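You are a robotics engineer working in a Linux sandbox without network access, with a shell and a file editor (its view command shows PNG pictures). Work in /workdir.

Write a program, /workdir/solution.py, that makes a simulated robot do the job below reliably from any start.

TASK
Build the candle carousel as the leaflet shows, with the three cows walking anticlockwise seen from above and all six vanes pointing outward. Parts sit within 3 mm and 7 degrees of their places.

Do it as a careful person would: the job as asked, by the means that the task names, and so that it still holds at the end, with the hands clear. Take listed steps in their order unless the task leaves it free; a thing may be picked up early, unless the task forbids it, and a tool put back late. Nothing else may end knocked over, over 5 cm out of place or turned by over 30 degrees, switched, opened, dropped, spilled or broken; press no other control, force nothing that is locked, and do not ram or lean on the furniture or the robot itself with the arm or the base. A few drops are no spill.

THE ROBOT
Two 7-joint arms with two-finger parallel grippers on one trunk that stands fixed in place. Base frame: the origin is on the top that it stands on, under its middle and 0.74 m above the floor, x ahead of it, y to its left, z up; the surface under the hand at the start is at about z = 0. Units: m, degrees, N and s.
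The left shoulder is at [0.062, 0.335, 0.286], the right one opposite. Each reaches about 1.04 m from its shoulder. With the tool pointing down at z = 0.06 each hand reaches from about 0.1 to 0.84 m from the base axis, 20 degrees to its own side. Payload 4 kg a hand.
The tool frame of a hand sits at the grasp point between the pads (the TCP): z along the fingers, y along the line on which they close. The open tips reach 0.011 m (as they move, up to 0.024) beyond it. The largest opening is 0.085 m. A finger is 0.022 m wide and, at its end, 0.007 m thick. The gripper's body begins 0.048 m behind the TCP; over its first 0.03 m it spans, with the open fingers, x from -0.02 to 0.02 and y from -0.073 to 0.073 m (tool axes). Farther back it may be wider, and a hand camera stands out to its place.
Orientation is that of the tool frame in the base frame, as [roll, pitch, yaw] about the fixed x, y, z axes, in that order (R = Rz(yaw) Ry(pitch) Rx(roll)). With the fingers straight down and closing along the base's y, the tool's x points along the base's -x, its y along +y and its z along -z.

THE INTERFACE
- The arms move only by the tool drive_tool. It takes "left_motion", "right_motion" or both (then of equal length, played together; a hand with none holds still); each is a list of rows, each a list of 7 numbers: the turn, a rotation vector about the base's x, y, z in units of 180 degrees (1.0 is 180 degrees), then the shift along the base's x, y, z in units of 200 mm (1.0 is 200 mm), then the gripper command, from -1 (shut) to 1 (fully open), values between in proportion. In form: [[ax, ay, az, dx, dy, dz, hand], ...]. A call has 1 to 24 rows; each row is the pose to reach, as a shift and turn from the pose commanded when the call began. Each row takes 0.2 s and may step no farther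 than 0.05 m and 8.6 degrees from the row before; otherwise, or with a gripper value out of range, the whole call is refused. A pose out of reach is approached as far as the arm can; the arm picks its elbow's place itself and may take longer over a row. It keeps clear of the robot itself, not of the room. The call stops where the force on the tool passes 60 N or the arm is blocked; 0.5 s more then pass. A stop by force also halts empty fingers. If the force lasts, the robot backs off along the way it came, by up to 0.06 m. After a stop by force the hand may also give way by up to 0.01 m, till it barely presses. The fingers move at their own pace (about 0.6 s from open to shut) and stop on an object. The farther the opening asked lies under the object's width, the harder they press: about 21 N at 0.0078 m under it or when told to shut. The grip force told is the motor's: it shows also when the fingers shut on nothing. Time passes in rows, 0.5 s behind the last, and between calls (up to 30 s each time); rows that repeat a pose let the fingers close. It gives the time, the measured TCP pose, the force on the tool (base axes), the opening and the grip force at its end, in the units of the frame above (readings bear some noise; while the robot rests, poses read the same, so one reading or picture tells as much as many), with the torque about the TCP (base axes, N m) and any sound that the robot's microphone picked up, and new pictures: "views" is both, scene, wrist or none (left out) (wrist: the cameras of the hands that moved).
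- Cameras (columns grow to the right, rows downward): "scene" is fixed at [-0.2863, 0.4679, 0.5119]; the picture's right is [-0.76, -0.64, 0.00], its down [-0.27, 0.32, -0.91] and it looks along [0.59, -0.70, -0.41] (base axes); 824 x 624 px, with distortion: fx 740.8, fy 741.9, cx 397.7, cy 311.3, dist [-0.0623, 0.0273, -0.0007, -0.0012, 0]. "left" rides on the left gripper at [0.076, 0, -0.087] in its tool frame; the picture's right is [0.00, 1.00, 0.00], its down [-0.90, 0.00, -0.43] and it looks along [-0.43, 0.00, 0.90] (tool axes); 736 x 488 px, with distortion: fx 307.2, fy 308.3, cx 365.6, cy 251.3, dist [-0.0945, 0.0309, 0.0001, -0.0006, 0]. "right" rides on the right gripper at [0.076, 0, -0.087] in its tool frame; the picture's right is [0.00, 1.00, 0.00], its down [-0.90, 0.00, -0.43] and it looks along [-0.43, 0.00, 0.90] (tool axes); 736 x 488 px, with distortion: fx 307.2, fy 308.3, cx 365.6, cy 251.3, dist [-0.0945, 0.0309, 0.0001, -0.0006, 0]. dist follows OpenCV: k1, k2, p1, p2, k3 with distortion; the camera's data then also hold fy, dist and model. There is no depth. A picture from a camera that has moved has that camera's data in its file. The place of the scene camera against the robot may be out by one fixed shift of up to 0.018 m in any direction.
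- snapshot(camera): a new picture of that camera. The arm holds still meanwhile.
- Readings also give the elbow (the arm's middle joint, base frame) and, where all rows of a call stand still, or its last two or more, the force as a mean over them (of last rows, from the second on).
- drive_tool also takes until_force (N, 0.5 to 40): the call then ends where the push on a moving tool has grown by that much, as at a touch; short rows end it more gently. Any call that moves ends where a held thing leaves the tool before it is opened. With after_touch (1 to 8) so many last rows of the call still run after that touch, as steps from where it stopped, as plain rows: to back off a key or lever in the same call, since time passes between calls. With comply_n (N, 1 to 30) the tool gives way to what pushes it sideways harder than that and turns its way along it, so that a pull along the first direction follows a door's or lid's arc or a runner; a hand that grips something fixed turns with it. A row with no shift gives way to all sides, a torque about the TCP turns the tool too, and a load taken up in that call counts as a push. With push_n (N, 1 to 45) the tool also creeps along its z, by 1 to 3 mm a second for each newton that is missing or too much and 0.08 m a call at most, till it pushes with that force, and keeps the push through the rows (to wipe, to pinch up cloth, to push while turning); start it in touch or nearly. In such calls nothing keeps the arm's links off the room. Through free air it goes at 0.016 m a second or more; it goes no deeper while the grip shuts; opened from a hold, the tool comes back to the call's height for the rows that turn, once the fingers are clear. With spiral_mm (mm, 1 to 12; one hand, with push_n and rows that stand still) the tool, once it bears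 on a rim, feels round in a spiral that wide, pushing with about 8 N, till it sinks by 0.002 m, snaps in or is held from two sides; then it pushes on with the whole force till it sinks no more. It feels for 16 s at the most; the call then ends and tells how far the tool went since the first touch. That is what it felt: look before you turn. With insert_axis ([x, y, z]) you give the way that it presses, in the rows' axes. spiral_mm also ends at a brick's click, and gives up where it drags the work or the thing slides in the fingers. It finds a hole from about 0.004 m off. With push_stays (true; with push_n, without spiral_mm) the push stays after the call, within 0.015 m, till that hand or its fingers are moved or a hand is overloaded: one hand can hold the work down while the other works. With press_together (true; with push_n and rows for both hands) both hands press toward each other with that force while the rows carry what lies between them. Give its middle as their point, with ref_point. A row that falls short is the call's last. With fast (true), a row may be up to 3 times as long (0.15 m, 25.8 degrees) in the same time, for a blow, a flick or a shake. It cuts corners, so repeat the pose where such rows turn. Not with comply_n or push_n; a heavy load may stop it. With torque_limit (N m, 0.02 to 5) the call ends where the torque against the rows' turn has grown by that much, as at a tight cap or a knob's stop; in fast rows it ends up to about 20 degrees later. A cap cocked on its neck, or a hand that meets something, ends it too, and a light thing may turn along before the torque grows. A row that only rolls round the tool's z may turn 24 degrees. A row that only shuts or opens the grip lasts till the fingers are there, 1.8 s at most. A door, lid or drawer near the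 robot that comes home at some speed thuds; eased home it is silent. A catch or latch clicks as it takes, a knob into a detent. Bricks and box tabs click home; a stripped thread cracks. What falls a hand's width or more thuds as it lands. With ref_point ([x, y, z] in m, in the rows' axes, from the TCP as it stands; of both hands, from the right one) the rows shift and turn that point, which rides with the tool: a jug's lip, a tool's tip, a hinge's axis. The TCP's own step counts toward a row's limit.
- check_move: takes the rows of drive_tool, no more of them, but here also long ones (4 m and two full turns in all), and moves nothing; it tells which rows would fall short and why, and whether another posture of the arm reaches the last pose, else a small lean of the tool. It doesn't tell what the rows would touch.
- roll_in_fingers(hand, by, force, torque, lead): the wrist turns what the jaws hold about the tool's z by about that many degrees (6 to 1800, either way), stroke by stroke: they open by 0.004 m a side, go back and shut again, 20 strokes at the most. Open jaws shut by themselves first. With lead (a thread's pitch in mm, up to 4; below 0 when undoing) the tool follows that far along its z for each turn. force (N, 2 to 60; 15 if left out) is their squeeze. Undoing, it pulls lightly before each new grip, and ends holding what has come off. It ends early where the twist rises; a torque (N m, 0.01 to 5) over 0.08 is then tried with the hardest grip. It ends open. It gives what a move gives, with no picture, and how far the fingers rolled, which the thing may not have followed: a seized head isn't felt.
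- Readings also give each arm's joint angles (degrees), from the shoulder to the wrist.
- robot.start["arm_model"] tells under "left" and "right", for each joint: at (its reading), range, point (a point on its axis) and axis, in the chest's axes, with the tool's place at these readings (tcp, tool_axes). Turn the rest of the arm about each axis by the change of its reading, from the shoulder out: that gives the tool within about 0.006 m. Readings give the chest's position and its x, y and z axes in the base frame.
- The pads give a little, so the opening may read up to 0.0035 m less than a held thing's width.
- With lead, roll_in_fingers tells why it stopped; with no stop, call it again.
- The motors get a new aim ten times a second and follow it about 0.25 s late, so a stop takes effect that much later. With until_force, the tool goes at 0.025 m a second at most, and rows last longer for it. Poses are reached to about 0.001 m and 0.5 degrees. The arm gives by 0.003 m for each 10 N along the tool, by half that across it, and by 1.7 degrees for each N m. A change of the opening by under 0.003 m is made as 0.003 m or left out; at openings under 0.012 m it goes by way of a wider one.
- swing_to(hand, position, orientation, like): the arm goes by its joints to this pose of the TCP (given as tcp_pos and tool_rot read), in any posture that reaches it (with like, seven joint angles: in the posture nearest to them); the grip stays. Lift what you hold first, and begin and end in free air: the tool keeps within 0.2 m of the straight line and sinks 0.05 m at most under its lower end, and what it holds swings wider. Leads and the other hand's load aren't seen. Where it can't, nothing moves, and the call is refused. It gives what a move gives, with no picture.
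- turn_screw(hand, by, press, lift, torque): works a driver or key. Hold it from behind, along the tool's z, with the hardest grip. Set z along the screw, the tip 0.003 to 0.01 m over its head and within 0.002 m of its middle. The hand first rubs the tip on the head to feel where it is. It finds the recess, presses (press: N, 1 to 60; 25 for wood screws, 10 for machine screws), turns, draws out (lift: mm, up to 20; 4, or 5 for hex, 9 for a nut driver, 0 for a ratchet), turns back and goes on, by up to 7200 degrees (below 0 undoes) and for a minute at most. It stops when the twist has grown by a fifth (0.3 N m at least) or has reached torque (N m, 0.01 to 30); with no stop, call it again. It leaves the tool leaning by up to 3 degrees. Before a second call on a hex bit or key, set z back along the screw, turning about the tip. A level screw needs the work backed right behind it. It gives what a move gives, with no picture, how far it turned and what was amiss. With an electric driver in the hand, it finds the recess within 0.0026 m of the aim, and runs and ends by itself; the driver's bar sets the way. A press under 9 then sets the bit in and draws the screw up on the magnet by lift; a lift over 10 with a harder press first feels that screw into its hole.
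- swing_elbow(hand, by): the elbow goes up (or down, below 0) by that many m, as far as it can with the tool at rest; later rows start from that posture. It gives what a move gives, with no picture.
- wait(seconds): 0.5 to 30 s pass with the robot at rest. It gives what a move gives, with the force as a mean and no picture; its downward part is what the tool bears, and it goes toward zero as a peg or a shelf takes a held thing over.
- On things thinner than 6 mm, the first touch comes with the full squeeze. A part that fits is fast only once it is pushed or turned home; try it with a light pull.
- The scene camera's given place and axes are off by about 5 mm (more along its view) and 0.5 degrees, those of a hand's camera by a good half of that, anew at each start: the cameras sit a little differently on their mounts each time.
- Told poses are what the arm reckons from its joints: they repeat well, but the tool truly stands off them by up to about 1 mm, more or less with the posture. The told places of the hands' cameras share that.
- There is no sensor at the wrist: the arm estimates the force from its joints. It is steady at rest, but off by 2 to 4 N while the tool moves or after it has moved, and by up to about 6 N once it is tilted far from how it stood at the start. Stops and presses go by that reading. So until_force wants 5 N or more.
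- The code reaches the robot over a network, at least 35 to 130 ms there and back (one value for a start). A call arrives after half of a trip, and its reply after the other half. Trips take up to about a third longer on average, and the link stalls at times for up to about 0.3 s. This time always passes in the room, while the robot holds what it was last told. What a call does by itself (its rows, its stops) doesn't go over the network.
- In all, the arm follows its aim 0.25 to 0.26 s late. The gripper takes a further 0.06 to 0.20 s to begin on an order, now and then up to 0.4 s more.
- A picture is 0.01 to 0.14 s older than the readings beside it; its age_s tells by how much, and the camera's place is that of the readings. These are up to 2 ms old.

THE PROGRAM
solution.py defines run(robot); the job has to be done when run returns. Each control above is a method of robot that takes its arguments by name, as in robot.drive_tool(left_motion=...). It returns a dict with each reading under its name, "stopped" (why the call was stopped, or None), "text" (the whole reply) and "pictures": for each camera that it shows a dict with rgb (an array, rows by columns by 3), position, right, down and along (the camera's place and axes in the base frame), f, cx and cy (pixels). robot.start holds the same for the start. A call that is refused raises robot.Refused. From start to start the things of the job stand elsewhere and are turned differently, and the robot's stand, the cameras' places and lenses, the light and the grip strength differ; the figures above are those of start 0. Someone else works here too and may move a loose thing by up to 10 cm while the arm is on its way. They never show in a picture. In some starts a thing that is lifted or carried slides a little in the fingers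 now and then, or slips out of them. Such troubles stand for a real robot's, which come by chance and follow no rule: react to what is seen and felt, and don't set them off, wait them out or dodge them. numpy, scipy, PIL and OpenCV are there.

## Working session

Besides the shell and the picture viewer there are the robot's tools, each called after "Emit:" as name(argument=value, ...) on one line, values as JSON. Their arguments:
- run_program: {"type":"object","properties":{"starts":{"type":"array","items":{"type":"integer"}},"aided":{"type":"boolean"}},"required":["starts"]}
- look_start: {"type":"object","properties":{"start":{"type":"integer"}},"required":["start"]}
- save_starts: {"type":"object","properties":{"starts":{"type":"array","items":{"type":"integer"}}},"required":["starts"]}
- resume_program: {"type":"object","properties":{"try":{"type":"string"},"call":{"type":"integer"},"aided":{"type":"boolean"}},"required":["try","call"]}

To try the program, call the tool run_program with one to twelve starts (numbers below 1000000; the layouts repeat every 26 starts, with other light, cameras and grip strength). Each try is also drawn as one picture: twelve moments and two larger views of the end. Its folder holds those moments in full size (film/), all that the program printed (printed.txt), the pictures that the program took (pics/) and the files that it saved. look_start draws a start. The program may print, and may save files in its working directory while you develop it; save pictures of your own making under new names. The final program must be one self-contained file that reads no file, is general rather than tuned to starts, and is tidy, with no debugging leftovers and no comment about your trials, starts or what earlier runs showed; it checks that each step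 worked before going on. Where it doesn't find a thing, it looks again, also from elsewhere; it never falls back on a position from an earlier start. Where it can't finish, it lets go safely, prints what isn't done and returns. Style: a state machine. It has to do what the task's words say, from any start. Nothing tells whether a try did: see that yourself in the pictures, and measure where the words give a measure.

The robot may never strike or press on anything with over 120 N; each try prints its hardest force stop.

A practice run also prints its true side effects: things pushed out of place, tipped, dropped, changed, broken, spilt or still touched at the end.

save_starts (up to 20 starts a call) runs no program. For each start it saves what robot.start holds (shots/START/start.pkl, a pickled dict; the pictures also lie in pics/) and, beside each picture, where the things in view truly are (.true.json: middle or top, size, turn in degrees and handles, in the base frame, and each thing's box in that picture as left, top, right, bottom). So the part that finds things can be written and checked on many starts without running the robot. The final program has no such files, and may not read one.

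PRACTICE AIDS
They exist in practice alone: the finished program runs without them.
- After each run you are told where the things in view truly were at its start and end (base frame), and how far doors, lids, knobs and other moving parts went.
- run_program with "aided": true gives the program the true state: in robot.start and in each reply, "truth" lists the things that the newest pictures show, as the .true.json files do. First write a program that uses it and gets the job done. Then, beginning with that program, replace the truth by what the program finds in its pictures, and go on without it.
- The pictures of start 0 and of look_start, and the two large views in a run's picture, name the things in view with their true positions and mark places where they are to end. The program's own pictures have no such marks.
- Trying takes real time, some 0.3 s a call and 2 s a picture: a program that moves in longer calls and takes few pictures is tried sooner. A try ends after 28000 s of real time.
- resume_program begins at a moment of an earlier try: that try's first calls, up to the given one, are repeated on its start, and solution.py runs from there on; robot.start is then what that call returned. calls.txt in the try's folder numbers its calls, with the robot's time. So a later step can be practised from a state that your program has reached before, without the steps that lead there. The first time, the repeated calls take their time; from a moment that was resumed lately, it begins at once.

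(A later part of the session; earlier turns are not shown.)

```bash
cd /workdir && cat src/l_plan.py
```

```text
# ------------------------------------------------------------------ choosing grasps, postures and places

PASS_COST = 2.0
HOVER = 4 * MM
TABLE_MIDDLE = np.array([0.28, 0, 0])
Pick = collections.namedtuple("Pick", "cost hand part grasp posture to_build")
Drag = collections.namedtuple("Drag", "cost hand part tool posture way")
Fitting = collections.namedtuple("Fitting", "cost seat same grasp posture")
Meeting = collections.namedtuple("Meeting", "cost grasp giving taking")
Resting = collections.namedtuple("Resting", "cost place posture")


def cheapest(options, count=1, usable=bool):
    """The cheapest usable one of the first so many options that are not None, or else of the next so many."""
    options, found = filter(None, options), None
    for _ in range(3):
        found = found or next(filter(usable, sorted(itertools.islice(options, count), key=lambda option: option[0])[:4]), None)
    return found


def posture_for(hand, poses, world):
    """The cost of the best posture at the first pose from which straight moves reach the others, and that posture."""
    for q, cost in itertools.islice(zip(*hand.postures(poses[0], world)), 5):
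        if hand.follow(q, poses[1:], world) is not None:
            return 0.3 * cost, q
    return None


class Planner:
    def __init__(self, scene, hands):
        self.scene, self.hands = scene, hands
        self.tried, self.watched, self.takers_for = [], [], {}

    def room_for(self, hand, *without):
        """The world of one hand while the other is parked."""
        return self.scene.solids(*without) + hand.other.solids(hand.other.parked(), hand_solids(OPEN), 0.01)

    def next_move(self):
        """What brings the job on: clearing the site and what the carousel would hem in, then fetching a part that is due."""
        scene, kind = self.scene, self.scene.open_seats()[0].kind
        on_site, due = scene.on_site(), [part for part in scene.loose() if part.kind is kind]
        if not due:
            raise Trouble(f"no {kind.name} was found")
        if len(on_site) > 1 or on_site and on_site[0] not in due:
            return self.fetch(on_site, False)
        return self.fetch([part for part in scene.loose() if part not in due and self.hemmed_in(part)], False) or self.fetch(on_site or due, True)

    def hemmed_in(self, part):
        """Whether a part lies so near the base that it will be hard to get at when its turn comes."""
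        if norm(part.middle - self.scene.of(BASE)[0].middle) > 0.18:
            return False
        fixed = self.scene.solids(*self.scene.loose())
        now, later = (self.pick_costs(part, world).min() for world in (fixed, fixed + self.scene.carousel(part.kind)))
        return later > 1.9 and (later > now + 0.5 or np.isinf(now))

    def fetch(self, parts, to_build):
        """The pick that gets hold of one of these parts, or else the pick or drag that helps to free one."""
        scene, centre = self.scene, self.scene.of(BASE)[0].middle
        covering = [other for part in parts for other in scene.lying_on(part)]
        free = sorted((part for part in parts if not scene.lying_on(part)),
                      key=lambda part: self.pick_costs(part, scene.solids(part)).min() + 10 * norm(part.middle - centre))
        hindering = (other for part in parts for other in self.hindering(part, to_build))
        return (cheapest((self.pick(part, to_build) for part in free), 2)
                or cheapest(self.pick(part, False) for part in itertools.chain(covering, hindering, parts))
                or cheapest(map(self.drag, covering + parts)))

    def hindering(self, part, to_build):
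        """The loose neighbours of a part without which it could be picked up."""
        things = self.scene.things
        near = [other for other in self.scene.loose() if other is not part and clearance(part.kind.solids, part.place, other.solids(), 0.1)[0] < 0.08]
        for other in sorted(near, key=lambda other: norm(other.middle - part.middle)):
            self.scene.things = [thing for thing in things if thing is not other]
            freed = self.pick(part, to_build)
            self.scene.things = things
            if freed:
                yield other

    def goals(self, part):
        return [(seat, same) for seat in self.scene.open_seats() if seat.kind is part.kind for same in same_places(part.kind)]

    def fitting_costs(self, part, grasps):
        """For each goal and grasp, what speaks against building the part in so."""
        goals, world = self.goals(part), self.scene.solids(part)
        costs = np.full((len(goals), len(grasps)), np.inf)
        for row, (seat, same) in zip(costs, goals):
            row[grasps.final] = grasps[grasps.final].building(part.kind, self.scene.goal(seat) @ same, world)
        return costs

    def takers(self, part):
        """Grasps worth passing the part to, and for each hand what it costs to build it in by way of each."""
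        key = part.kind, len(self.scene.built)
        if key not in self.takers_for:
            grasps, world = grasps_of(part.kind), self.scene.solids(part)
            final = grasps[grasps.final]
            costs = final.costs + np.min([final.building(part.kind, self.scene.goal(seat), world) for seat in self.scene.open_seats()], 0)
            last = final[final.best(costs, 3, 60)]
            takers = last + grasps[grasps.best(grasps.costs, 1)]
            rests = np.full((2, len(takers)), np.inf)
            for side, i in itertools.product(range(2), range(len(last))):
                fitting = self.fitting(self.hands[side], part, last[i])
                rests[side, i] = fitting.cost if fitting else np.inf
            steps = takers.passing(takers) + takers.costs + PASS_COST
            for _ in range(2):
                rests = np.minimum(rests, (steps + rests[::-1, None]).min(2))
            self.takers_for[key] = takers, rests + takers.costs + PASS_COST
        return self.takers_for[key]

    def pick_costs(self, part, world):
        """What speaks against each grasp. One that has been tried at this very place is shunned, and after two tries ruled out."""
        grasps = grasps_of(part.kind)
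        tools = part.place @ grasps.tools
        tries = sum((norm(tools[:, :3, 3] - tool[:3, 3]) < 0.015) & (np.abs(tools[:, :3, 1] @ tool[:3, 1]) > 0.9)
                    & (tools[:, :3, 2] @ tool[:3, 2] > 0.9) for tool in self.tried)
        return grasps.costs + grasps.strain(part.place, world) + np.where(tries < 2, 4 * tries, np.inf)

    def pick(self, part, to_build):
        """The best way to pick up a part, with a view to building it in or only to moving it aside."""
        costs = self.pick_costs(part, self.scene.solids(part))
        chosen = grasps_of(part.kind).best(costs, 4, 160)
        grasps, costs = grasps_of(part.kind)[chosen], costs[chosen]

        def option(hand, i, rest, direct):
            tool, world = part.place @ grasps.tools[i], self.room_for(hand, part)
            entry = way_out(tool, -tool[:3, 2], hand_solids(grasps.openings[i]), self.scene.solids(), STAND_OFF)
            found = posture_for(hand, [entry, tool, shift(0.06 * Z) @ tool], world)
            if found and direct:
                fitting = self.fitting(hand, part, grasps[i])
                found, rest = fitting and found, fitting and fitting.cost
            return found and Pick(costs[i] + found[0] + rest, hand, part, grasps[i], found[1], to_build)

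        def best(rests, direct=False):
            order = sorted(np.argwhere(np.isfinite(rests)), key=lambda pair: costs[pair[1]] + rests[pair[0], pair[1]])
            return cheapest((option(self.hands[side], i, rests[side, i], direct) for side, i in order), 10,
                            lambda pick: pick.hand.route(pick.posture, self.room_for(pick.hand), pick.grasp.openings[0]))

        if not to_build or not len(grasps):
            return best(np.zeros((2, len(grasps))))
        plan = best(np.tile(self.fitting_costs(part, grasps).min(0), (2, 1)), True)
        if plan and plan.cost < costs[0] + PASS_COST + 2:
            return plan
        takers, rests = self.takers(part)
        return cheapest([plan, best((grasps.passing(takers) + rests[::-1, None]).min(2) + 0.5)], 2)

    def ways_out(self, part):
        """The best few free ways to slide a part, each with what it will then cost to pick it up."""
        start, beside = part.place, join([self.scene.room()] + [thing.solids() for thing in self.scene.others(part)])
        touch = min(clearance(part.kind.solids, start, beside)[0], 2 * MM) - 1.5 * MM
        ways = [length * level(degrees) for degrees in range(0, 360, 20) for length in (0.025, 0.05, 0.09)]
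        ways = [way for way in ways if clearance(part.kind.solids, [shift(k / 8 * way) @ start for k in range(1, 9)], beside).min() > touch]

        def rough(way):
            there = Thing(part.kind, shift(way) @ start)
            return (min(self.pick_costs(there, TABLE + beside).min(), 8) - 30 * clearance(part.kind.solids, there.place, beside, 0.04)[0]
                    + 20 * norm(there.middle - TABLE_MIDDLE))

        def close(way):
            part.place = shift(way) @ start
            pick = self.pick(part, False)
            part.place = start
            return (pick.cost if pick else 8) + 10 * norm(way) + 10 * norm(part.middle + way - TABLE_MIDDLE), way

        return sorted(map(close, sorted(ways, key=rough)[:12]), key=lambda way: way[0])[:4]

    def drag(self, part):
        """How to draw a part that cannot be gripped to where it can, with the shut fingers pressed on it."""
        scene, pads, world = self.scene, hand_solids(0), self.scene.solids(part)
        leans = [(0, 0)] + list(itertools.product((18, 32), range(0, 360, 45)))
        over = shift(apply(part.place, part.shape.pieces[0].mean(0)) + 0.03 * Z)
        tools = np.array([over @ turn(level(about_axis), lean) @ turn(Z, heading) @ turn(X, 180) @ shift(-tip_reach(0) * Z)
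                          for lean, about_axis in leans for heading in range(0, 360, 30)])
        for _ in range(6):
            tools[:, 2, 3] -= clearance(pads, tools, part.solids())
        room = np.min([clearance(pads, tools @ shift(-step * Z), world, 0.012) for step in (0, 0.025, STAND_OFF)], 0)

        def options(gain, way):
            gaps = np.min([room] + [clearance(pads, shift(share * way) @ tools, world, 0.012) for share in (0.5, 1)], 0)
            costs = gain + 0.004 / np.maximum(gaps, MM) + (np.arccos(-tools[:, 2, 2].clip(-1, 1)) / 0.5) ** 2
            return [(cost, way, tool, hand) for cost, tool in zip(costs[gaps > 2 * MM], tools[gaps > 2 * MM]) for hand in self.hands]

        def option(cost, way, tool, hand):
            entry = way_out(tool, -tool[:3, 2], pads, scene.solids(), STAND_OFF)
            found = posture_for(hand, [entry, tool, shift(way) @ tool, shift(way + 0.04 * Z) @ tool], self.room_for(hand, part))
            return found and Drag(cost + found[0], hand, part, tool, found[1], way)

        order = sorted((each for way in self.ways_out(part) for each in options(*way)), key=lambda each: each[0])
        return cheapest(itertools.starmap(option, order), 8, lambda drag: drag.hand.route(drag.posture, self.room_for(drag.hand), 0))

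    def fitting(self, hand, part, grasp, now=False):
        """The best seat for a part that is held so, and the posture over it; for now, with a free way there."""
        narrow = Grasps(grasp.tools, grasp.widths, np.minimum(grasp.widths + 4 * MM, OPEN), grasp.costs, grasp.final)
        grasps = grasp + narrow
        goals, costs, world = self.goals(part), self.fitting_costs(part, grasps) + [0, 0.3], self.room_for(hand, part)
        loaded = hand_solids(grasp.widths[0]) + part.kind.solids.at(inverse(grasp.tools[0]))

        def option(k, i):
            seat, same = goals[k]
            tool = self.scene.goal(seat) @ same @ grasp.tools[0]
            entry = way_out(self.scene.mouths(seat)[0] @ same @ grasp.tools[0], Z, loaded, world, 0.02)
            found = posture_for(hand, [entry, tool, tool @ shift(-STAND_OFF * Z)], world)
            return found and Fitting(costs[k, i] + found[0], seat, same, grasps[i], found[1])

        best = costs.min(1)
        return cheapest((option(k, costs[k].argmin()) for k in np.argsort(best)[:np.isfinite(best).sum()]), 6,
                        lambda fitting: not now or hand.route(fitting.posture, world))

    def passing(self, giver):
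        """The best way to pass on the part in a hand."""
        takers, rests = self.takers(giver.part)
        costs = giver.grasp.passing(takers)[0] + rests[self.hands.index(giver.other)]
        return cheapest((self.meeting(giver, takers[i], costs[i]) for i in takers.best(costs, 1, 16)), 3)

    def meeting(self, giver, grasp, cost):
        """Where the hands can meet, low over the work top and with each arm on its own side."""
        taker, world = giver.other, self.scene.solids(giver.part)
        give, take = giver.grasp.tools[0], grasp.tools[0]
        apart = give[:3, 2] - take[:3, 2]
        upward = -give[:3, 2] - take[:3, 2] + 0.05 * give[:3, 0]
        own = frame(upward, apart, (give[:3, 3] + take[:3, 3]) / 2)
        spots = np.array(list(itertools.product((0.24, 0.32), (-0.1, 0.02, 0.1, 0.18), (0.09, 0.13, 0.18, 0.24, 0.3),
                                                (-35, 0, 35), (-40, -20, 0, 20, 40), (-20, 0, 20))))
        side = 90 if taker.side == "left" else -90
        places = np.array([upright(spot[:3], side + spot[3]) @ turn(X, spot[4]) @ turn(Y, spot[5]) for spot in spots]) @ inverse(own)
        stand_off = take @ shift(-1.6 * STAND_OFF * Z)
        both = join([giver.hand().at(give), giver.hand().at(give @ shift(-STAND_OFF * Z)),
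                     hand_solids(grasp.openings[0]).at(take), hand_solids(grasp.openings[0]).at(stand_off)])
        over_base = norm(spots[:, :2] - self.scene.of(BASE)[0].place[:2, 3]) < 0.12
        wishes = 5 * spots[:, 2] + np.abs(spots[:, 3:]) @ [0.004, 0.005, 0.006] + over_base + np.abs(spots[:, 1] - 0.05)
        wishes[clearance(both, places, world, 0.03) < 0.025] = np.inf

        def option(k):
            giving = posture_for(giver, [places[k] @ give, places[k] @ give @ shift(-STAND_OFF * Z)], world + taker.column)
            if giving:
                taking = posture_for(taker, [places[k] @ stand_off, places[k] @ take], world + giver.solids(giving[1], PALM))
                return taking and Meeting(cost + 0.5 * (wishes[k] + giving[0] + taking[0]), grasp, giving[1], taking[1])

        return cheapest(map(option, np.argsort(wishes)[:min(np.isfinite(wishes).sum(), 80)]), 8,
                        lambda meeting: giver.route(meeting.giving, self.room_for(giver, giver.part)))

    def resting(self, hand):
        """A free place on the work top for the part in a hand, which keeps its lie if the hand is over it; a pillar is tipped over."""
        part, scene = hand.part, self.scene
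        loaded, world = hand.hand().at(hand.grasp.tools[0]), self.room_for(hand, part)
        lies = [pose(part.place[:3, :3]) @ shift(-part.shape.middle)]
        if hand.tool[2, 2] > -0.5:
            lies = [align(hand.tool[:3, 2], -Z) @ lies[0]]
        if part.kind is PILLAR and abs(part.place[2, 2]) > 0.5:
            lies = [turn(level(degrees), 65) @ lies[0] for degrees in range(0, 360, 90)]
        lies = [shift((0.1 + MM - clearance(loaded, shift(0.1 * Z) @ lie, TABLE, 1)[0]) * Z) @ lie for lie in lies]
        spots = np.array(list(itertools.product(np.arange(0.12, 0.46, 0.02), np.arange(scene.wall + 0.12, 0.3, 0.02), [0], range(0, 360, 45))))
        places = (np.array([upright(spot[:3], spot[3]) for spot in spots])[:, None] @ np.array(lies)).reshape(-1, 4, 4)
        standing_about = join([scene.room(), hand.column, hand.other.column] + [thing.solids() for thing in scene.others(part)])
        gaps = clearance(part.kind.solids, places, standing_about, 0.05)
        from_site = norm(places[:, :2, 3] - scene.of(BASE)[0].place[:2, 3])
        costs = 60 * (0.05 - gaps) + 30 * np.maximum(0.19 - from_site, 0) + 3 * norm(places[:, :2, 3] - TABLE_MIDDLE[:2])
        costs[gaps < 0.008] = np.inf
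        later = world + scene.carousel()

        def option(k):
            tool, strain = places[k] @ hand.grasp.tools[0], hand.grasp.strain(shift(2 * MM * Z) @ places[k], later, 100)[0]
            found = np.isfinite(strain) and posture_for(hand, [way_out(tool, Z, hand.hand(), world, 0.03), tool, tool @ shift(-STAND_OFF * Z)], world)
            return found and Resting(costs[k] + strain + found[0], places[k], found[1])

        return cheapest(map(option, np.argsort(costs)[:min(np.isfinite(costs).sum(), 400)]), 12, lambda resting: hand.route(resting.posture, world))

    def lookout(self, holder, seat):
        """A posture of the free arm from which its camera sees the held part go into its seat."""
        watcher, part = holder.other, holder.part
        goal = self.scene.goal(seat)
        lift = part.middle[2] - apply(goal, part.shape.middle)[2]
        seated = shift(-lift * Z) @ holder.tool
        things = self.scene.solids(part)
        swept = join([holder.hand().at(holder.tool), holder.hand().at(seated), hand_solids(holder.grasp.openings[0]).at(seated @ shift(-STAND_OFF * Z))])
        world = things + swept + holder.solids()
        hover = shift((seat.depth + HOVER) * Z)
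        centre = goal[:3, 3] + (seat.depth / 2 + HOVER) * Z
        marks = apply(hover @ shift(-lift * Z) @ part.place, part.shape.patches[0][::2])
        weights = 1 / np.maximum(norm(marks - centre), 0.015)
        hiding = Hulls.around(hand_solids(holder.width).at(hover @ seated) + join(thing.solids() for thing in self.scene.others(part)))
        own_sight = unit((apply(hover @ seated, CAMERA[:3, 3]) - centre) * [1, 1, 0])
        tools, wishes = [], []
        earlier = [unit(eye - centre) for watched_seat, eye in self.watched if watched_seat is seat]
        for azimuth, elevation in itertools.product(range(0, 360, 15), (20, 30, 42, 54)):
            way = unit(level(azimuth) + math.tan(math.radians(elevation)) * Z)
            wish = 5 * np.average(hiding.hide(marks, centre + 0.17 * way, 2 * MM), weights=weights)
            wish += 3 * (way @ own_sight) ** 2 + elevation / (12 if part.kind is HUB else 50) + sum(way @ before > 0.9 for before in earlier)
            for distance, aside, roll in itertools.product((0.14, 0.17, 0.21), ((0, -22), (0, 0), (28, -10), (-28, -10)), range(0, 360, 45)):
                camera = frame(-way, np.cross(Z, way), centre + distance * way) @ turn(Z, roll) @ turn(X, aside[1]) @ turn(Y, aside[0])
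                tools.append(camera @ inverse(CAMERA))
                wishes.append(wish + 8 * distance)
        tools = np.array(tools)
        wishes = np.array(wishes) + (np.arccos(-tools[:, 2, 2]) / 1.1) ** 2
        wrists = tools[:, :3, 3] - 0.3 * tools[:, :3, 2]
        own_side = (wrists - centre) @ unit(watcher.kin.shoulder - holder.kin.shoulder)
        wishes += 3 * np.maximum(norm(wrists - watcher.kin.shoulder) - 0.5, 0) + 5 * np.maximum(0.12 - own_side, 0)
        order = np.argsort(wishes)[:3000]
        order = order[clearance(watcher.hand(), tools[order], world, 0.02) > 0.015]

        def option(k):
            found = posture_for(watcher, tools[k:k + 1], world)
            return found and (wishes[k] + found[0], found[1])

        found = cheapest(map(option, order[:600]), 16, lambda found: watcher.route(found[1], watcher.surroundings()))
        if not found:
            return watcher.parked()
        self.watched.append((seat, apply(watcher.kin.tool_at(found[1]), CAMERA[:3, 3])))
        return found[1]
```

```bash
cd /workdir && python3 - <<'E'
import glob,json,os,numpy as np
fs=sorted(glob.glob('runs/022_start134/pics/*.json'),key=lambda f:int(os.path.basename(f).split('_')[0]))
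calls=[l.split() for l in open('runs/022_start134/calls.txt')]
snaps=[c for c in calls if c[-1]=='snapshot']
print(len(fs),len(snaps))
fs=[f for f in fs if not os.path.basename(f).startswith('000')]
for f,c in zip(fs,snaps):
    if float(c[1])>2150 and float(c[1])<3350:
        d=json.load(open(f));p=np.array(d['position']);a=np.array(d['along']);dn=np.array(d['down'])
        z=0.9*a-0.43*dn; x=-0.43*a-0.9*dn; tcp=p-0.076*x+0.087*z
        print(os.path.basename(f)[:-5].replace('_right','R').replace('_left','L'),c[0],int(float(c[1])),np.round(tcp*100).astype(int),end=' | ')
E
```

```text
595 592
1393L 1325 2155 [33 13 11] | 1394R 1326 2155 [34  1 12] | 1396R 1328 2158 [32  5  9] | 1397L 1329 2158 [33 13 11] | 1402R 1334 2164 [31  7  8] | 1414R 1345 2189 [ 23 -10  25] | 1415L 1346 2189 [31 -4 17] | 1417R 1348 2192 [ 23 -10  22] | 1418L 1349 2192 [31 -4 17] | 1420R 1351 2193 [ 23 -10  22] | 1421L 1352 2193 [31 -4 17] | 1423R 1354 2195 [ 24 -10  22] | 1424L 1355 2195 [31 -4 17] | 1426R 1357 2196 [ 23 -10  22] | 1427L 1358 2196 [31 -4 17] | 1429R 1360 2198 [ 23 -10  22] | 1430L 1361 2198 [31 -4 17] | 1432R 1363 2199 [ 23 -10  22] | 1433L 1364 2199 [31 -4 17] | 1450R 1381 2213 [ 24 -11  26] | 1451L 1382 2214 [31 -4 17] | 1458L 1389 2238 [ 23 -43   7] | 1463L 1393 2257 [ 21 -42   9] | 1472L 1402 2272 [ 19 -36  20] | 1480L 1410 2293 [ 21 -41   9] | 1484L 1414 2307 [ 21 -43   9] | 1493L 1423 2320 [ 18 -38   7] | 1497L 1427 2327 [ 22 -40   8] | 1500L 1430 2339 [ 21 -42   8] | 1508L 1438 2355 [ 22 -31  12] | 1512L 1442 2366 [ 21 -39   9] | 1517L 1446 2384 [ 20 -43   9] | 1528L 1457 2397 [ 21 -41   8] | 1533L 1462 2414 [ 22 -40   8] | 1537L 1466 2434 [ 21 -42   8] | 1548L 1477 2451 [ 16 -34   8] | 1552L 1481 2461 [ 19 -40   7] | 1556L 1485 2475 [ 20 -39   9] | 1559L 1488 2490 [ 20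 -42   8] | 1572L 1500 2504 [ 21 -40   7] | 1574L 1502 2513 [ 20 -43   8] | 1584L 1512 2526 [ 23 -40   6] | 1588L 1516 2537 [ 21 -40   7] | 1591L 1519 2553 [ 20 -43   8] | 1601L 1529 2569 [ 18 -35   6] | 1608L 1536 2583 [31  8 25] | 1610L 1538 2587 [32  4 25] | 1612L 1540 2589 [36 21 25] | 1615L 1543 2600 [20  6 26] | 1617L 1545 2602 [22 21 26] | 1619L 1547 2605 [18 12 25] | 1624R 1552 2614 [ 35 -26  26] | 1626R 1554 2618 [ 35 -17  25] | 1629R 1557 2630 [21 -4 26] | 1632R 1559 2634 [ 37 -28  25] | 1635R 1562 2645 [ 20 -26  27] | 1637R 1564 2651 [ 23 -26  26] | 1640R 1567 2662 [ 35 -31  24] | 1643R 1570 2671 [ 35 -36  24] | 1650L 1577 2687 [ 41 -10  24] | 1654L 1581 2695 [34 22 24] | 1659L 1586 2727 [ 20 -43   8] | 1670L 1597 2746 [ 24 -29  19] | 1672L 1599 2765 [ 20 -42  11] | 1677L 1603 2779 [ 21 -42  11] | 1680L 1606 2787 [ 20 -43  12] | 1683L 1609 2798 [ 20 -43   8] | 1692L 1618 2810 [ 23 -41   7] | 1694L 1620 2820 [ 19 -43   9] | 1695L 1621 2827 [ 19 -43   9] | 1704L 1630 2840 [ 18 -39   7] | 1706L 1632 2857 [ 19 -44   8] | 1717L 1643 2871 [ 22 -42   7] | 1720L 1646 2881 [ 19 -42   8] | 1722L 1648 2886 [ 19 -43   8] | 1726L 1652 2904 [ 20 -44   9] | 1735L 1661 2917 [ 18 -39   7] | 1738L 1663 2924 [ 19 -44   8] | 1749L 1674 2938 [ 23 -41   6] | 1757L 1682 2954 [24  0 27] | 1760L 1685 2960 [18 10 26] | 1762L 1687 2962 [32 10 25] | 1764L 1689 2968 [39 20 25] | 1766L 1691 2970 [37  1 25] | 1769L 1694 2982 [19 17 27] | 1774R 1699 2992 [ 36 -13  25] | 1776R 1701 2995 [ 33 -29  26] | 1780R 1705 3005 [18 -6 26] | 1784R 1709 3011 [ 35 -27  25] | 1787R 1712 3020 [ 25 -25  26] | 1789R 1714 3027 [ 20 -25  26] | 1791R 1716 3032 [ 37 -36  24] | 1793R 1718 3038 [ 38 -34  24] | 1799L 1724 3051 [ 39 -12  24] | 1803L 1728 3059 [39 19 24] | 1810L 1734 3088 [ 19 -44   8] | 1819L 1743 3101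 [ 18 -39   7] | 1826L 1750 3114 [20  3 26] | 1828L 1752 3121 [30  9 25] | 1830L 1754 3123 [22 10 26] | 1832L 1756 3127 [36 22 25] | 1834L 1758 3131 [37 -1 25] | 1837L 1761 3142 [23 20 26] | 1842R 1766 3153 [23 -7 26] | 1845R 1769 3165 [33 -9 25] | 1848R 1772 3169 [ 32 -26  26] | 1850R 1774 3171 [ 21 -22  25] | 1853R 1777 3184 [ 37 -33  25] | 1856R 1780 3197 [ 21 -31  26] | 1858R 1782 3199 [ 40 -40  24] | 1861R 1785 3208 [ 32 -31  24] | 1869L 1793 3224 [ 36 -14  24] | 1874L 1798 3232 [34 19 24] | 1880L 1803 3264 [ 19 -44   8] | 1890L 1813 3278 [ 18 -39   7] | 1895L 1818 3289 [ 24 -44   8] | 1902L 1825 3303 [21  7 27] | 1904L 1827 3309 [33 12 25] | 1906L 1829 3314 [38  3 25] | 1909L 1832 3318 [39 23 25] | 1912L 1835 3326 [22 10 26] | 1914L 1837 3331 [21 22 26] | 1921R 1844 3345 [21 -9 26] | 
```

```bash
cd /workdir && python3 - <<'E'
import cv2,numpy as np,glob
ns=[1458,1463,1472,1480,1484,1493,1497,1500,1508,1517,1528,1591]
t=[]
for n in ns:
    im=cv2.imread(glob.glob(f'runs/022_start134/pics/{n}_*.png')[0]);im=(255*(im/255)**.7).astype('u1')
    im=cv2.resize(im,(490,325));cv2.putText(im,str(n),(5,22),0,.7,(0,255,255),2);t.append(im)
cv2.imwrite('tmp/m.png',np.vstack([np.hstack(t[i:i+3]) for i in range(0,12,3)]))
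E
grep -l "drag" runs/*_start{4,30,56}/log.txt 2>/dev/null; ls -d runs/*_start{4,30,56,82,108} 2>/dev/null; cat src/k_hand.py
```

```text
runs/006_start4
runs/015_start4
runs/017_start30
runs/018_start56
runs/020_start108


# ------------------------------------------------------------------ an arm with its camera and what it holds

PARKED = {"left": (-10, -18, 0, 80, 0, 105), "right": (-25, -20, -25, 76, 0, 105)}
CLEAR, EMPTY = 0.018, 0.6 * MM


def way_out(tool, direction, hand, world, least):
    """The nearest pose in a direction, at least so far off, at which the hand is well clear of the world."""
    poses = np.array([shift(step * direction) @ tool for step in np.arange(least, 0.2, 0.01)])
    gaps = clearance(hand, poses, world, CLEAR)
    blocked = np.flatnonzero(gaps < min(gaps[0], MM) - 1e-4)
    return poses[gaps[:blocked[0] if len(blocked) else None].argmax()]


class Hand(Arm):
    def __init__(self, link, side, scene):
        super().__init__(link, side)
        self.scene, self.lens = scene, Lens(link.reading["pictures"][side])
        self.other = self.part = self.grasp = None

    def surroundings(self):
        return self.scene.solids(self.part, self.other.part) + self.other.solids(margin=0.01)

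    def parked(self):
        return np.r_[np.radians(PARKED[self.side]), np.clip(self.joints[6], -2.5, 2.5)]

    def go(self, q, *unseen):
        if difference(self.kin.tool_at(q), self.tool)[0] > 0.01 or np.abs(q - self.joints).max() > 0.2:
            things = join([TABLE] + [thing.solids() for thing in self.scene.others(self.part, self.other.part)])
            if clearance(self.hand(), self.tool, things)[0] < -3 * MM:
                raise Trouble(f"the {self.side} hand is not clear of the things round it")
            self.travel(q, join([self.surroundings(), *unseen]))

    def bring(self, q, opening, *unseen):
        """Take the empty hand somewhere, with the fingers no wider on the way than they have to be."""
        if opening < self.opening:
            self.set_fingers(opening)
        self.go(q, *unseen)
        if opening > self.opening:
            self.set_fingers(opening)

    def park(self, *unseen):
        self.go(self.parked(), *unseen)

    def make_room(self):
        """Park the other arm, after this one if this one is in its way."""
        if self.other.route(self.other.parked(), self.other.surroundings()) is None:
            self.park()
        self.other.park()

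    def moved(self):
        if self.part:
            self.part.place = self.tool @ inverse(self.grasp.tools[0])
            if not self.has(self.grasp):
                raise Trouble(f"the {self.part.kind.name} slipped in the {self.side} hand")

    def has(self, grasp):
        return self.width > EMPTY and abs(self.width - grasp.widths[0]) < 4 * MM

    def grip_again(self):
        """Let the fingers finish shutting on a part that has slipped; if it is gone, it has to be looked for."""
        part, grasp = self.part, self.grasp
        self.forget()
        self.set_fingers(0)
        if self.width > EMPTY:
            self.hold(part, grasp)
        else:
            self.scene.things.remove(part)

    def hold(self, part, grasp):
        """Note how the part sits in the fingers now."""
        self.part, self.grasp = part, Grasps([inverse(part.place) @ self.tool], [self.width], *grasp.columns[2:])
        self.load = part.kind.solids.at(inverse(self.grasp.tools[0]))

    def belief(self, doubt):
        """How the held part may have moved: the pads let it slide and turn only between them."""
        pads = self.tool @ shift((tip_reach(self.width) - 5 * MM) * Z)
        return Belief(self.part.place, doubt * np.array([2, 6, 2]), doubt * MM * np.array([1.5, 0.7, 1.5]), pads)

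    def forget(self):
        self.part, self.grasp, self.load = None, None, Solids()

    def shut(self, grasp):
        self.set_fingers(0)
        if not self.has(grasp):
            raise Trouble(f"the {self.side} hand shut to {self.width / MM:.0f} mm instead of {grasp.widths[0] / MM:.0f}")

    def let_go(self):
        opening = max(self.grasp.openings[0], self.width + 4 * MM)
        self.forget()
        self.set_fingers(opening)

    def reach(self, target, pace=0.005):
        """Move straight, feeling for anything in the way. A push that is gone at rest may be the arm's own friction."""
        before = self.read("wrist_force")
        if self.slide(target, pace, until_force=8):
            if norm(self.read("wrist_force") - before) > 5 or self.slide(target, pace, until_force=8):
                raise Trouble(f"the {self.side} hand met something")

    def hop(self, target):
        """Go to a pose that is very near by way of one above it, since the joints stick over short ways."""
        if self.drive([shift(2.5 * MM * Z) @ target] * 2 + [target]):
            raise Trouble(f"the {self.side} hand was stopped")

    def lower(self, most, lag):
        """Go down in small steps till something bears the hand, so that it stays so far over its aim."""
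        start = self.aim
        for depth in np.linspace(0, most, math.ceil(max(most, 0) / (1.3 * MM)) + 1)[1:]:
            if self.drive([shift(-depth * Z) @ start]):
                raise Trouble(f"the {self.side} hand was stopped")
            if self.tool[2, 3] - start[2, 3] + depth > lag:
                return

    def leave(self, direction, least):
        """Move straight till the hand is well clear of everything."""
        if self.slide(way_out(self.aim, direction, self.hand(), self.surroundings(), least), 0.012):
            raise Trouble(f"the {self.side} hand was stopped as it left")

    def back_off(self):
        self.leave(-self.tool[:3, 2], STAND_OFF)

    def put_down(self):
        """Set what is held on whatever is under it."""
        self.slide(shift(-self.tool[2, 3] * Z) @ self.aim, 0.003, until_force=6)
        self.let_go()

    def look(self):
        picture = self.link.call("snapshot", camera=self.side)["pictures"][self.side]
        own = (finger_solids(self.width).grown(MM) + PALM.only([1])).at(self.tool)
        return View(self.lens, picture, own + self.other.solids(hand=hand_solids(self.other.width).grown(MM)))
```

View /workdir/tmp/m.png

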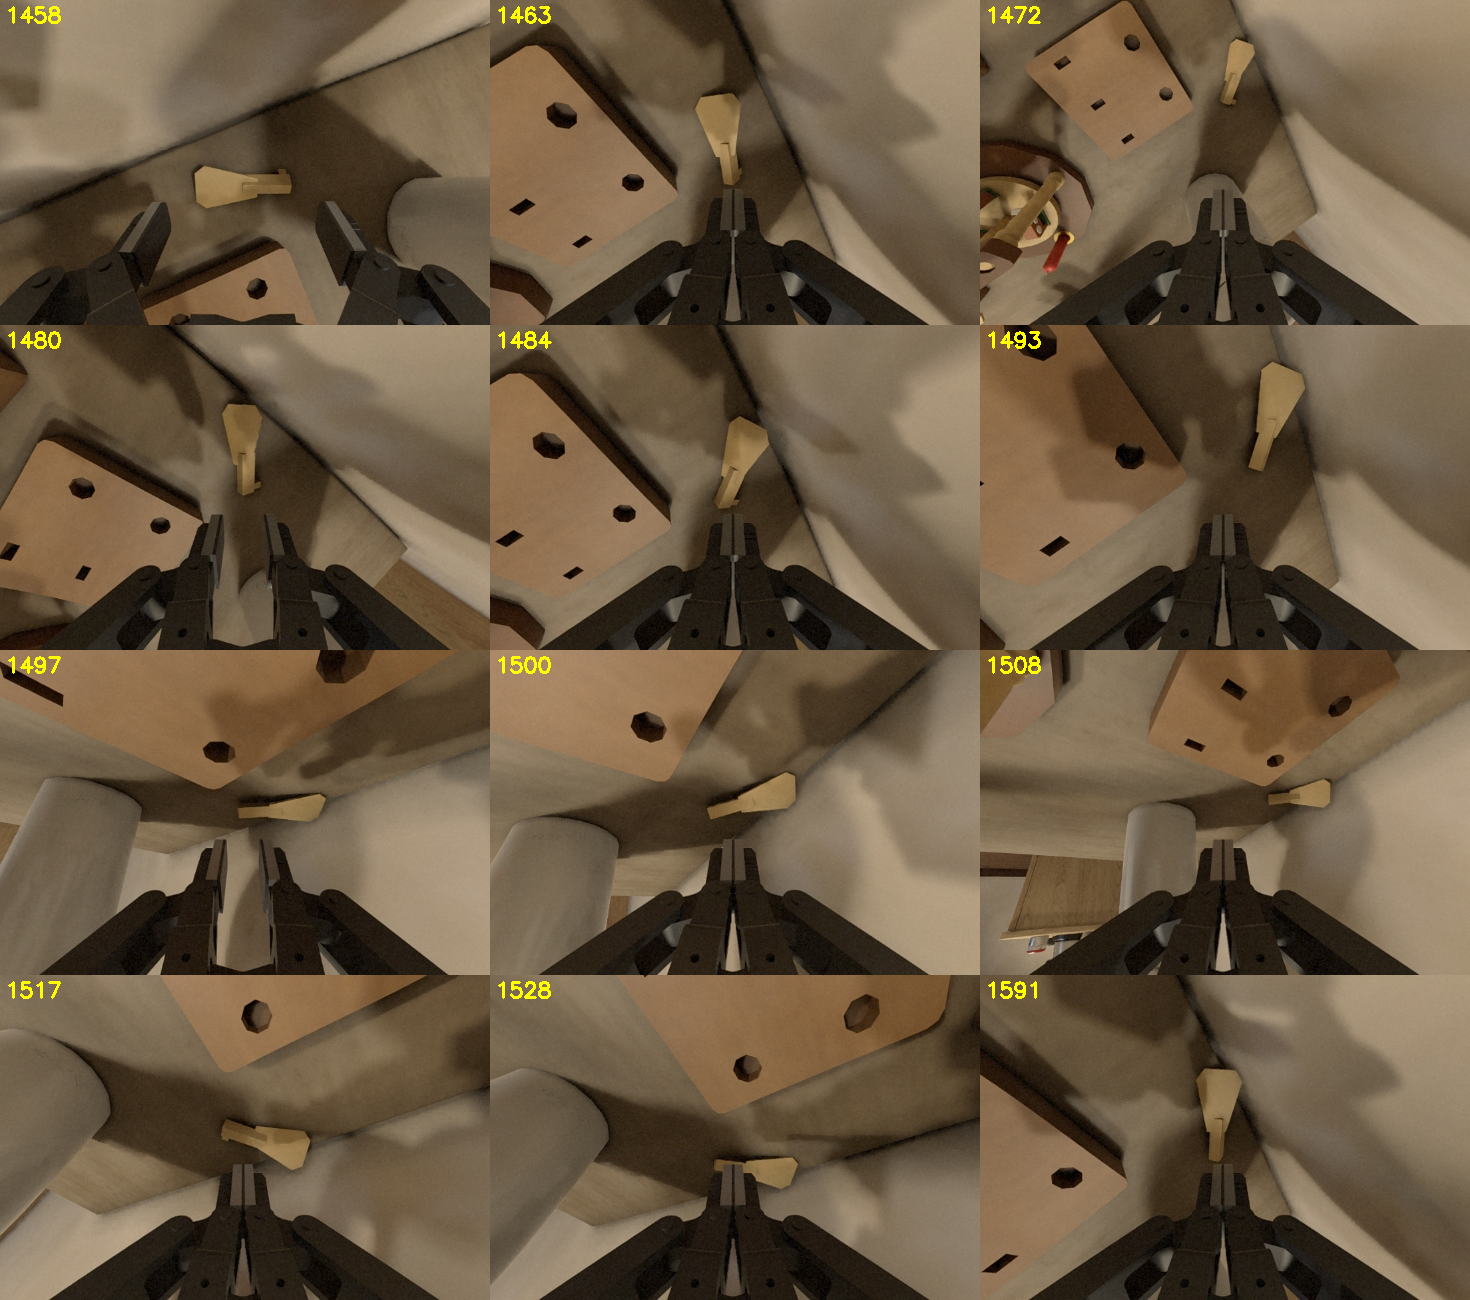

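```bash
cd /workdir && grep -c "drag" runs/0{17,18,19,20,21}_start*/log.txt | grep -v ":0"; for r in 017_start30 018_start56 020_start108; do echo == $r; grep -n -i -E "\-4[5-9][0-9]|drag" runs/$r/log.txt | cut -c1-220 | head -14; done; cat dev/x_dev.py
```

```text
== 017_start30
== 018_start56
316:[1130 1862s 3937r] DRAG left vane at [ 212.98 -446.37    3.84] way [ 4.34 24.62  0.  ] cost 13.91 z[-0.22 -0.22 -0.95]
== 020_start108
333:[1193 2066s 2715r] DRAG left vane at [ 213.04 -443.61    7.34] way [-38.3   32.14   0.  ] cost 11.36 z[-0.22 -0.22 -0.95]
# development hooks: logging, stored surveys, saved states
import base64,pickle,time,zlib
np.set_printoptions(precision=2,suppress=True,linewidth=200)
KINDS={k.name:k for k in list(globals().values()) if isinstance(k,Kind)}
SEATS=[s for st in STEPS for s in st]
_log=open('log.txt','w');_calls=open('calls.pkl','wb');_t0=time.time();_B=[None];_n=[0]
def LOG(*a):
    print(f"[{_n[0]} {_B[0].link.reading['clock']:.0f}s {time.time()-_t0:.0f}r]",*a,file=_log,flush=True)
_call=Link.call
def call(self,name,**k):
    try: r=_call(self,name,**k)
    except Trouble as t:
        LOG('  REFUSED',name,k,t,[np.degrees(h.joints) for h in _B[0].hands]);raise
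    _n[0]+=1;pickle.dump((_n[0],name,k,{a:v for a,v in r.items() if a!='pictures'}),_calls);_calls.flush()
    if name=='snapshot':
        h=[h for h in _B[0].hands if h.side==k['camera']][0]
        pickle.dump(dict(side=h.side,reading={k:v for k,v in self.reading.items() if k not in('pictures','text')},state=state_of(_B[0]),picture=r['pictures'][h.side]),open(f'snap{_n[0]:04d}.pkl','wb'))
    if r.get('stopped'): LOG('  STOPPED',name,r['stopped'],k.get('like',''),[np.degrees(h.joints) for h in _B[0].hands] if name=='swing_to' else '')
    return r
Link.call=call
def rel(a,b):
    t=inverse(b)@a;return '('+' '.join(f'{x:.1f}' for x in t[:3,3]*1e3)+' / '+' '.join(f'{x:.1f}' for x in np.degrees(rotation_vector(t)))+')'
_sight=Builder.sight
def sight(self,hand,part,*a):
    p=part.place;_in[0]=[]
    try: return _sight(self,hand,part,*a)
    finally: LOG('  sight',part.kind.name,rel(part.place,p),*_in[0]);_in[0]=None
Builder.sight=sight
_track=track;_in=[None]
def track(things,*a):
    _track(things,*a)
    if _in[0] is not None: _in[0].append(f's{things[0].support:.2f}/c{things[0].cover:.2f}'+''.join(f'+{t.support:.2f}' for t in things[1:]))
_measure=Builder.measure
def measure(self,part,hands,seat=None,afresh=True):
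    p,q=part.place,seat and self.scene.parent(seat).place
    _in[0]=[]
    try: _measure(self,part,hands,seat,afresh)
    finally: tr,_in[0]=_in[0],None;LOG('  measure' if afresh else '   fine',len(hands),part.kind.name,rel(part.place,p),f's{part.support:.2f}/c{part.cover:.2f}',*(('parent',rel(self.scene.parent(seat).place,q),f's{self.scene.parent(seat).support:.2f} | off',rel(part.place@inverse(self.plan.same),self.scene.goal(seat))) if seat else ()),*(tr if len(tr)>afresh or part.support<.6 else ()))
Builder.measure=measure
_enter=Builder.enter
def enter(self,gate,aside):
    r=_enter(self,gate,aside);LOG('  ENTER',self.holder.part.kind.name,gate,aside*1e3,'IN' if r else 'rim',rel(self.holder.part.place@inverse(self.plan.same),self.scene.goal(self.plan.seat)));return r
Builder.enter=enter
_drive=Arm.drive;_low=[None]
def drive(self,targets,**o):
    r=_drive(self,targets,**o)
    if _low[0] is not None:
        pl=_B[0].plan;g=_B[0].scene.goal(pl.seat)@pl.same if isinstance(pl,Fitting) else pl.tool if isinstance(pl,Drag) else pl.place
        LOG('   step',((self.part.place if self.part else self.tool)[:3,3]-g[:3,3])*1e3,'lag',(self.tool[:3,3]-self.aim[:3,3])*1e3,'F',self.read('wrist_force')-_low[0])
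    return r
Arm.drive=drive
_lower=Hand.lower
def lower(self,*a):
    _low[0]=self.read('wrist_force') if STEPLOG else None
    try: return _lower(self,*a)
    finally: _low[0]=None
Hand.lower=lower;STEPLOG=True
def state_of(b):
    sc=b.scene;ix=sc.things.index
    return dict(wall=sc.wall,things=[(t.kind.name,t.place) for t in sc.things],built={SEATS.index(s):ix(t) for s,t in sc.built.items()},
      lens=[h.lens.offset for h in b.hands],flags={k:getattr(b,k) for k in('to_build','surveyed','passes','setbacks')},tones=[h.lens.table_tone for h in b.hands],
      hands=[dict(part=ix(h.part) if h.part else None,grasp=h.grasp.columns if h.grasp else None,opening=h.opening,aim=h.aim) for h in b.hands])
def restore(b,d):
    sc=b.scene;sc.wall=d['wall'];sc.things=[Thing(KINDS[n],T) for n,T in d['things']];sc.built={SEATS[i]:sc.things[j] for i,j in d.get('built',{}).items()}
    b.__dict__.update(d.get('flags',{}))
    for h,o,t in zip(b.hands,d['lens'],d['tones']): h.lens.offset,h.lens.table_tone=o,t
    for h,x in zip(b.hands,d.get('hands',())):
        h.opening,h.aim=x['opening'],x['aim']
        if x['part'] is not None: h.part,h.grasp=sc.things[x['part']],Grasps(*x['grasp']);h.load=h.part.kind.solids.at(inverse(h.grasp.tools[0]))
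def describe(p):
    if p is None: return ''
    if isinstance(p,Drag): return f'{p.hand.side} {p.part.kind.name} at {p.part.middle*1e3} way {p.way*1e3} cost {p.cost:.2f} z{p.tool[:3,2]}'
    g=p.grasp;s=f'cost {p.cost:.2f} w{g.widths[0]*1e3:.0f} o{g.openings[0]*1e3:.0f} z{g.tools[0][:3,2]} x{g.tools[0][:3,0]} tip{apply(g.tools[0],tip_reach(g.widths[0])*Z)*1e3}'
    if isinstance(p,Pick): s=f'{p.hand.side} {p.part.kind.name}{"" if p.to_build else " ASIDE"} at {p.part.middle*1e3} up{p.part.place[2,:3]} '+s
    if isinstance(p,Fitting): s=f'seat {SEATS.index(p.seat)} '+s
    return s
def wrap(name):
    f=getattr(Builder,name)
    def g(self):
        LOG(name.upper(),describe(self.plan) if name in('pick','drag','pass_on','carry') else '')
        if name in('choose','examine','survey','recover','finish'):
            pickle.dump(dict(state_of(self),name=name,n=_n[0],reading={k:v for k,v in self.link.reading.items() if k not in('pictures','text')}),open(f'state{_n[0]:04d}.pkl','wb'))
        try: return f(self)
        except Trouble as t: LOG('TROUBLE',t);raise
    setattr(Builder,name,g)
for _s in ('survey','choose','drag','pick','examine','pass_on','carry','insert','square_up','release','lay_down','recover','finish','give_up'):
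    if hasattr(Builder,_s): wrap(_s)
def DEV_SKIP(robot): return ()
def run(robot):
    if RESUME:
        st=dict(RESUME['reading']);st.update(robot.start);st['pictures']={s:dict(RESUME['lenses'][s],rgb=np.zeros((488,736,3),'u1')) for s in('left','right')}
        class R:
            start=st;Refused=robot.Refused
            def __getattr__(s,n): return getattr(robot,n)
        b=_B[0]=Builder(R());restore(b,RESUME);_n[0]=RESUME['n'];state=getattr(b,RESUME['name'])
    else:
        b=_B[0]=Builder(robot);key=np.r_[robot.start['left_tcp_pos'],robot.start['right_tcp_pos']]
        d=min(STOCK,key=lambda d:norm(d['key']-key),default=None)
        if d and norm(d['key']-key)<.002: restore(b,d);state=b.choose
        else: state=b.survey
    for k in DEV_SKIP(robot): [st.clear() for st in STEPS if st and st[0].kind.name==k]
    global MOST_TROUBLES;MOST_TROUBLES=globals().get('DEV_TROUBLES',6)
    b.run(state);LOG('END',len(b.scene.built));print('built',len(b.scene.built),'troubles',b.troubles,'calls',_n[0],f'real {time.time()-_t0:.0f}','MB',__import__('resource').getrusage(0).ru_maxrss//1000)
```

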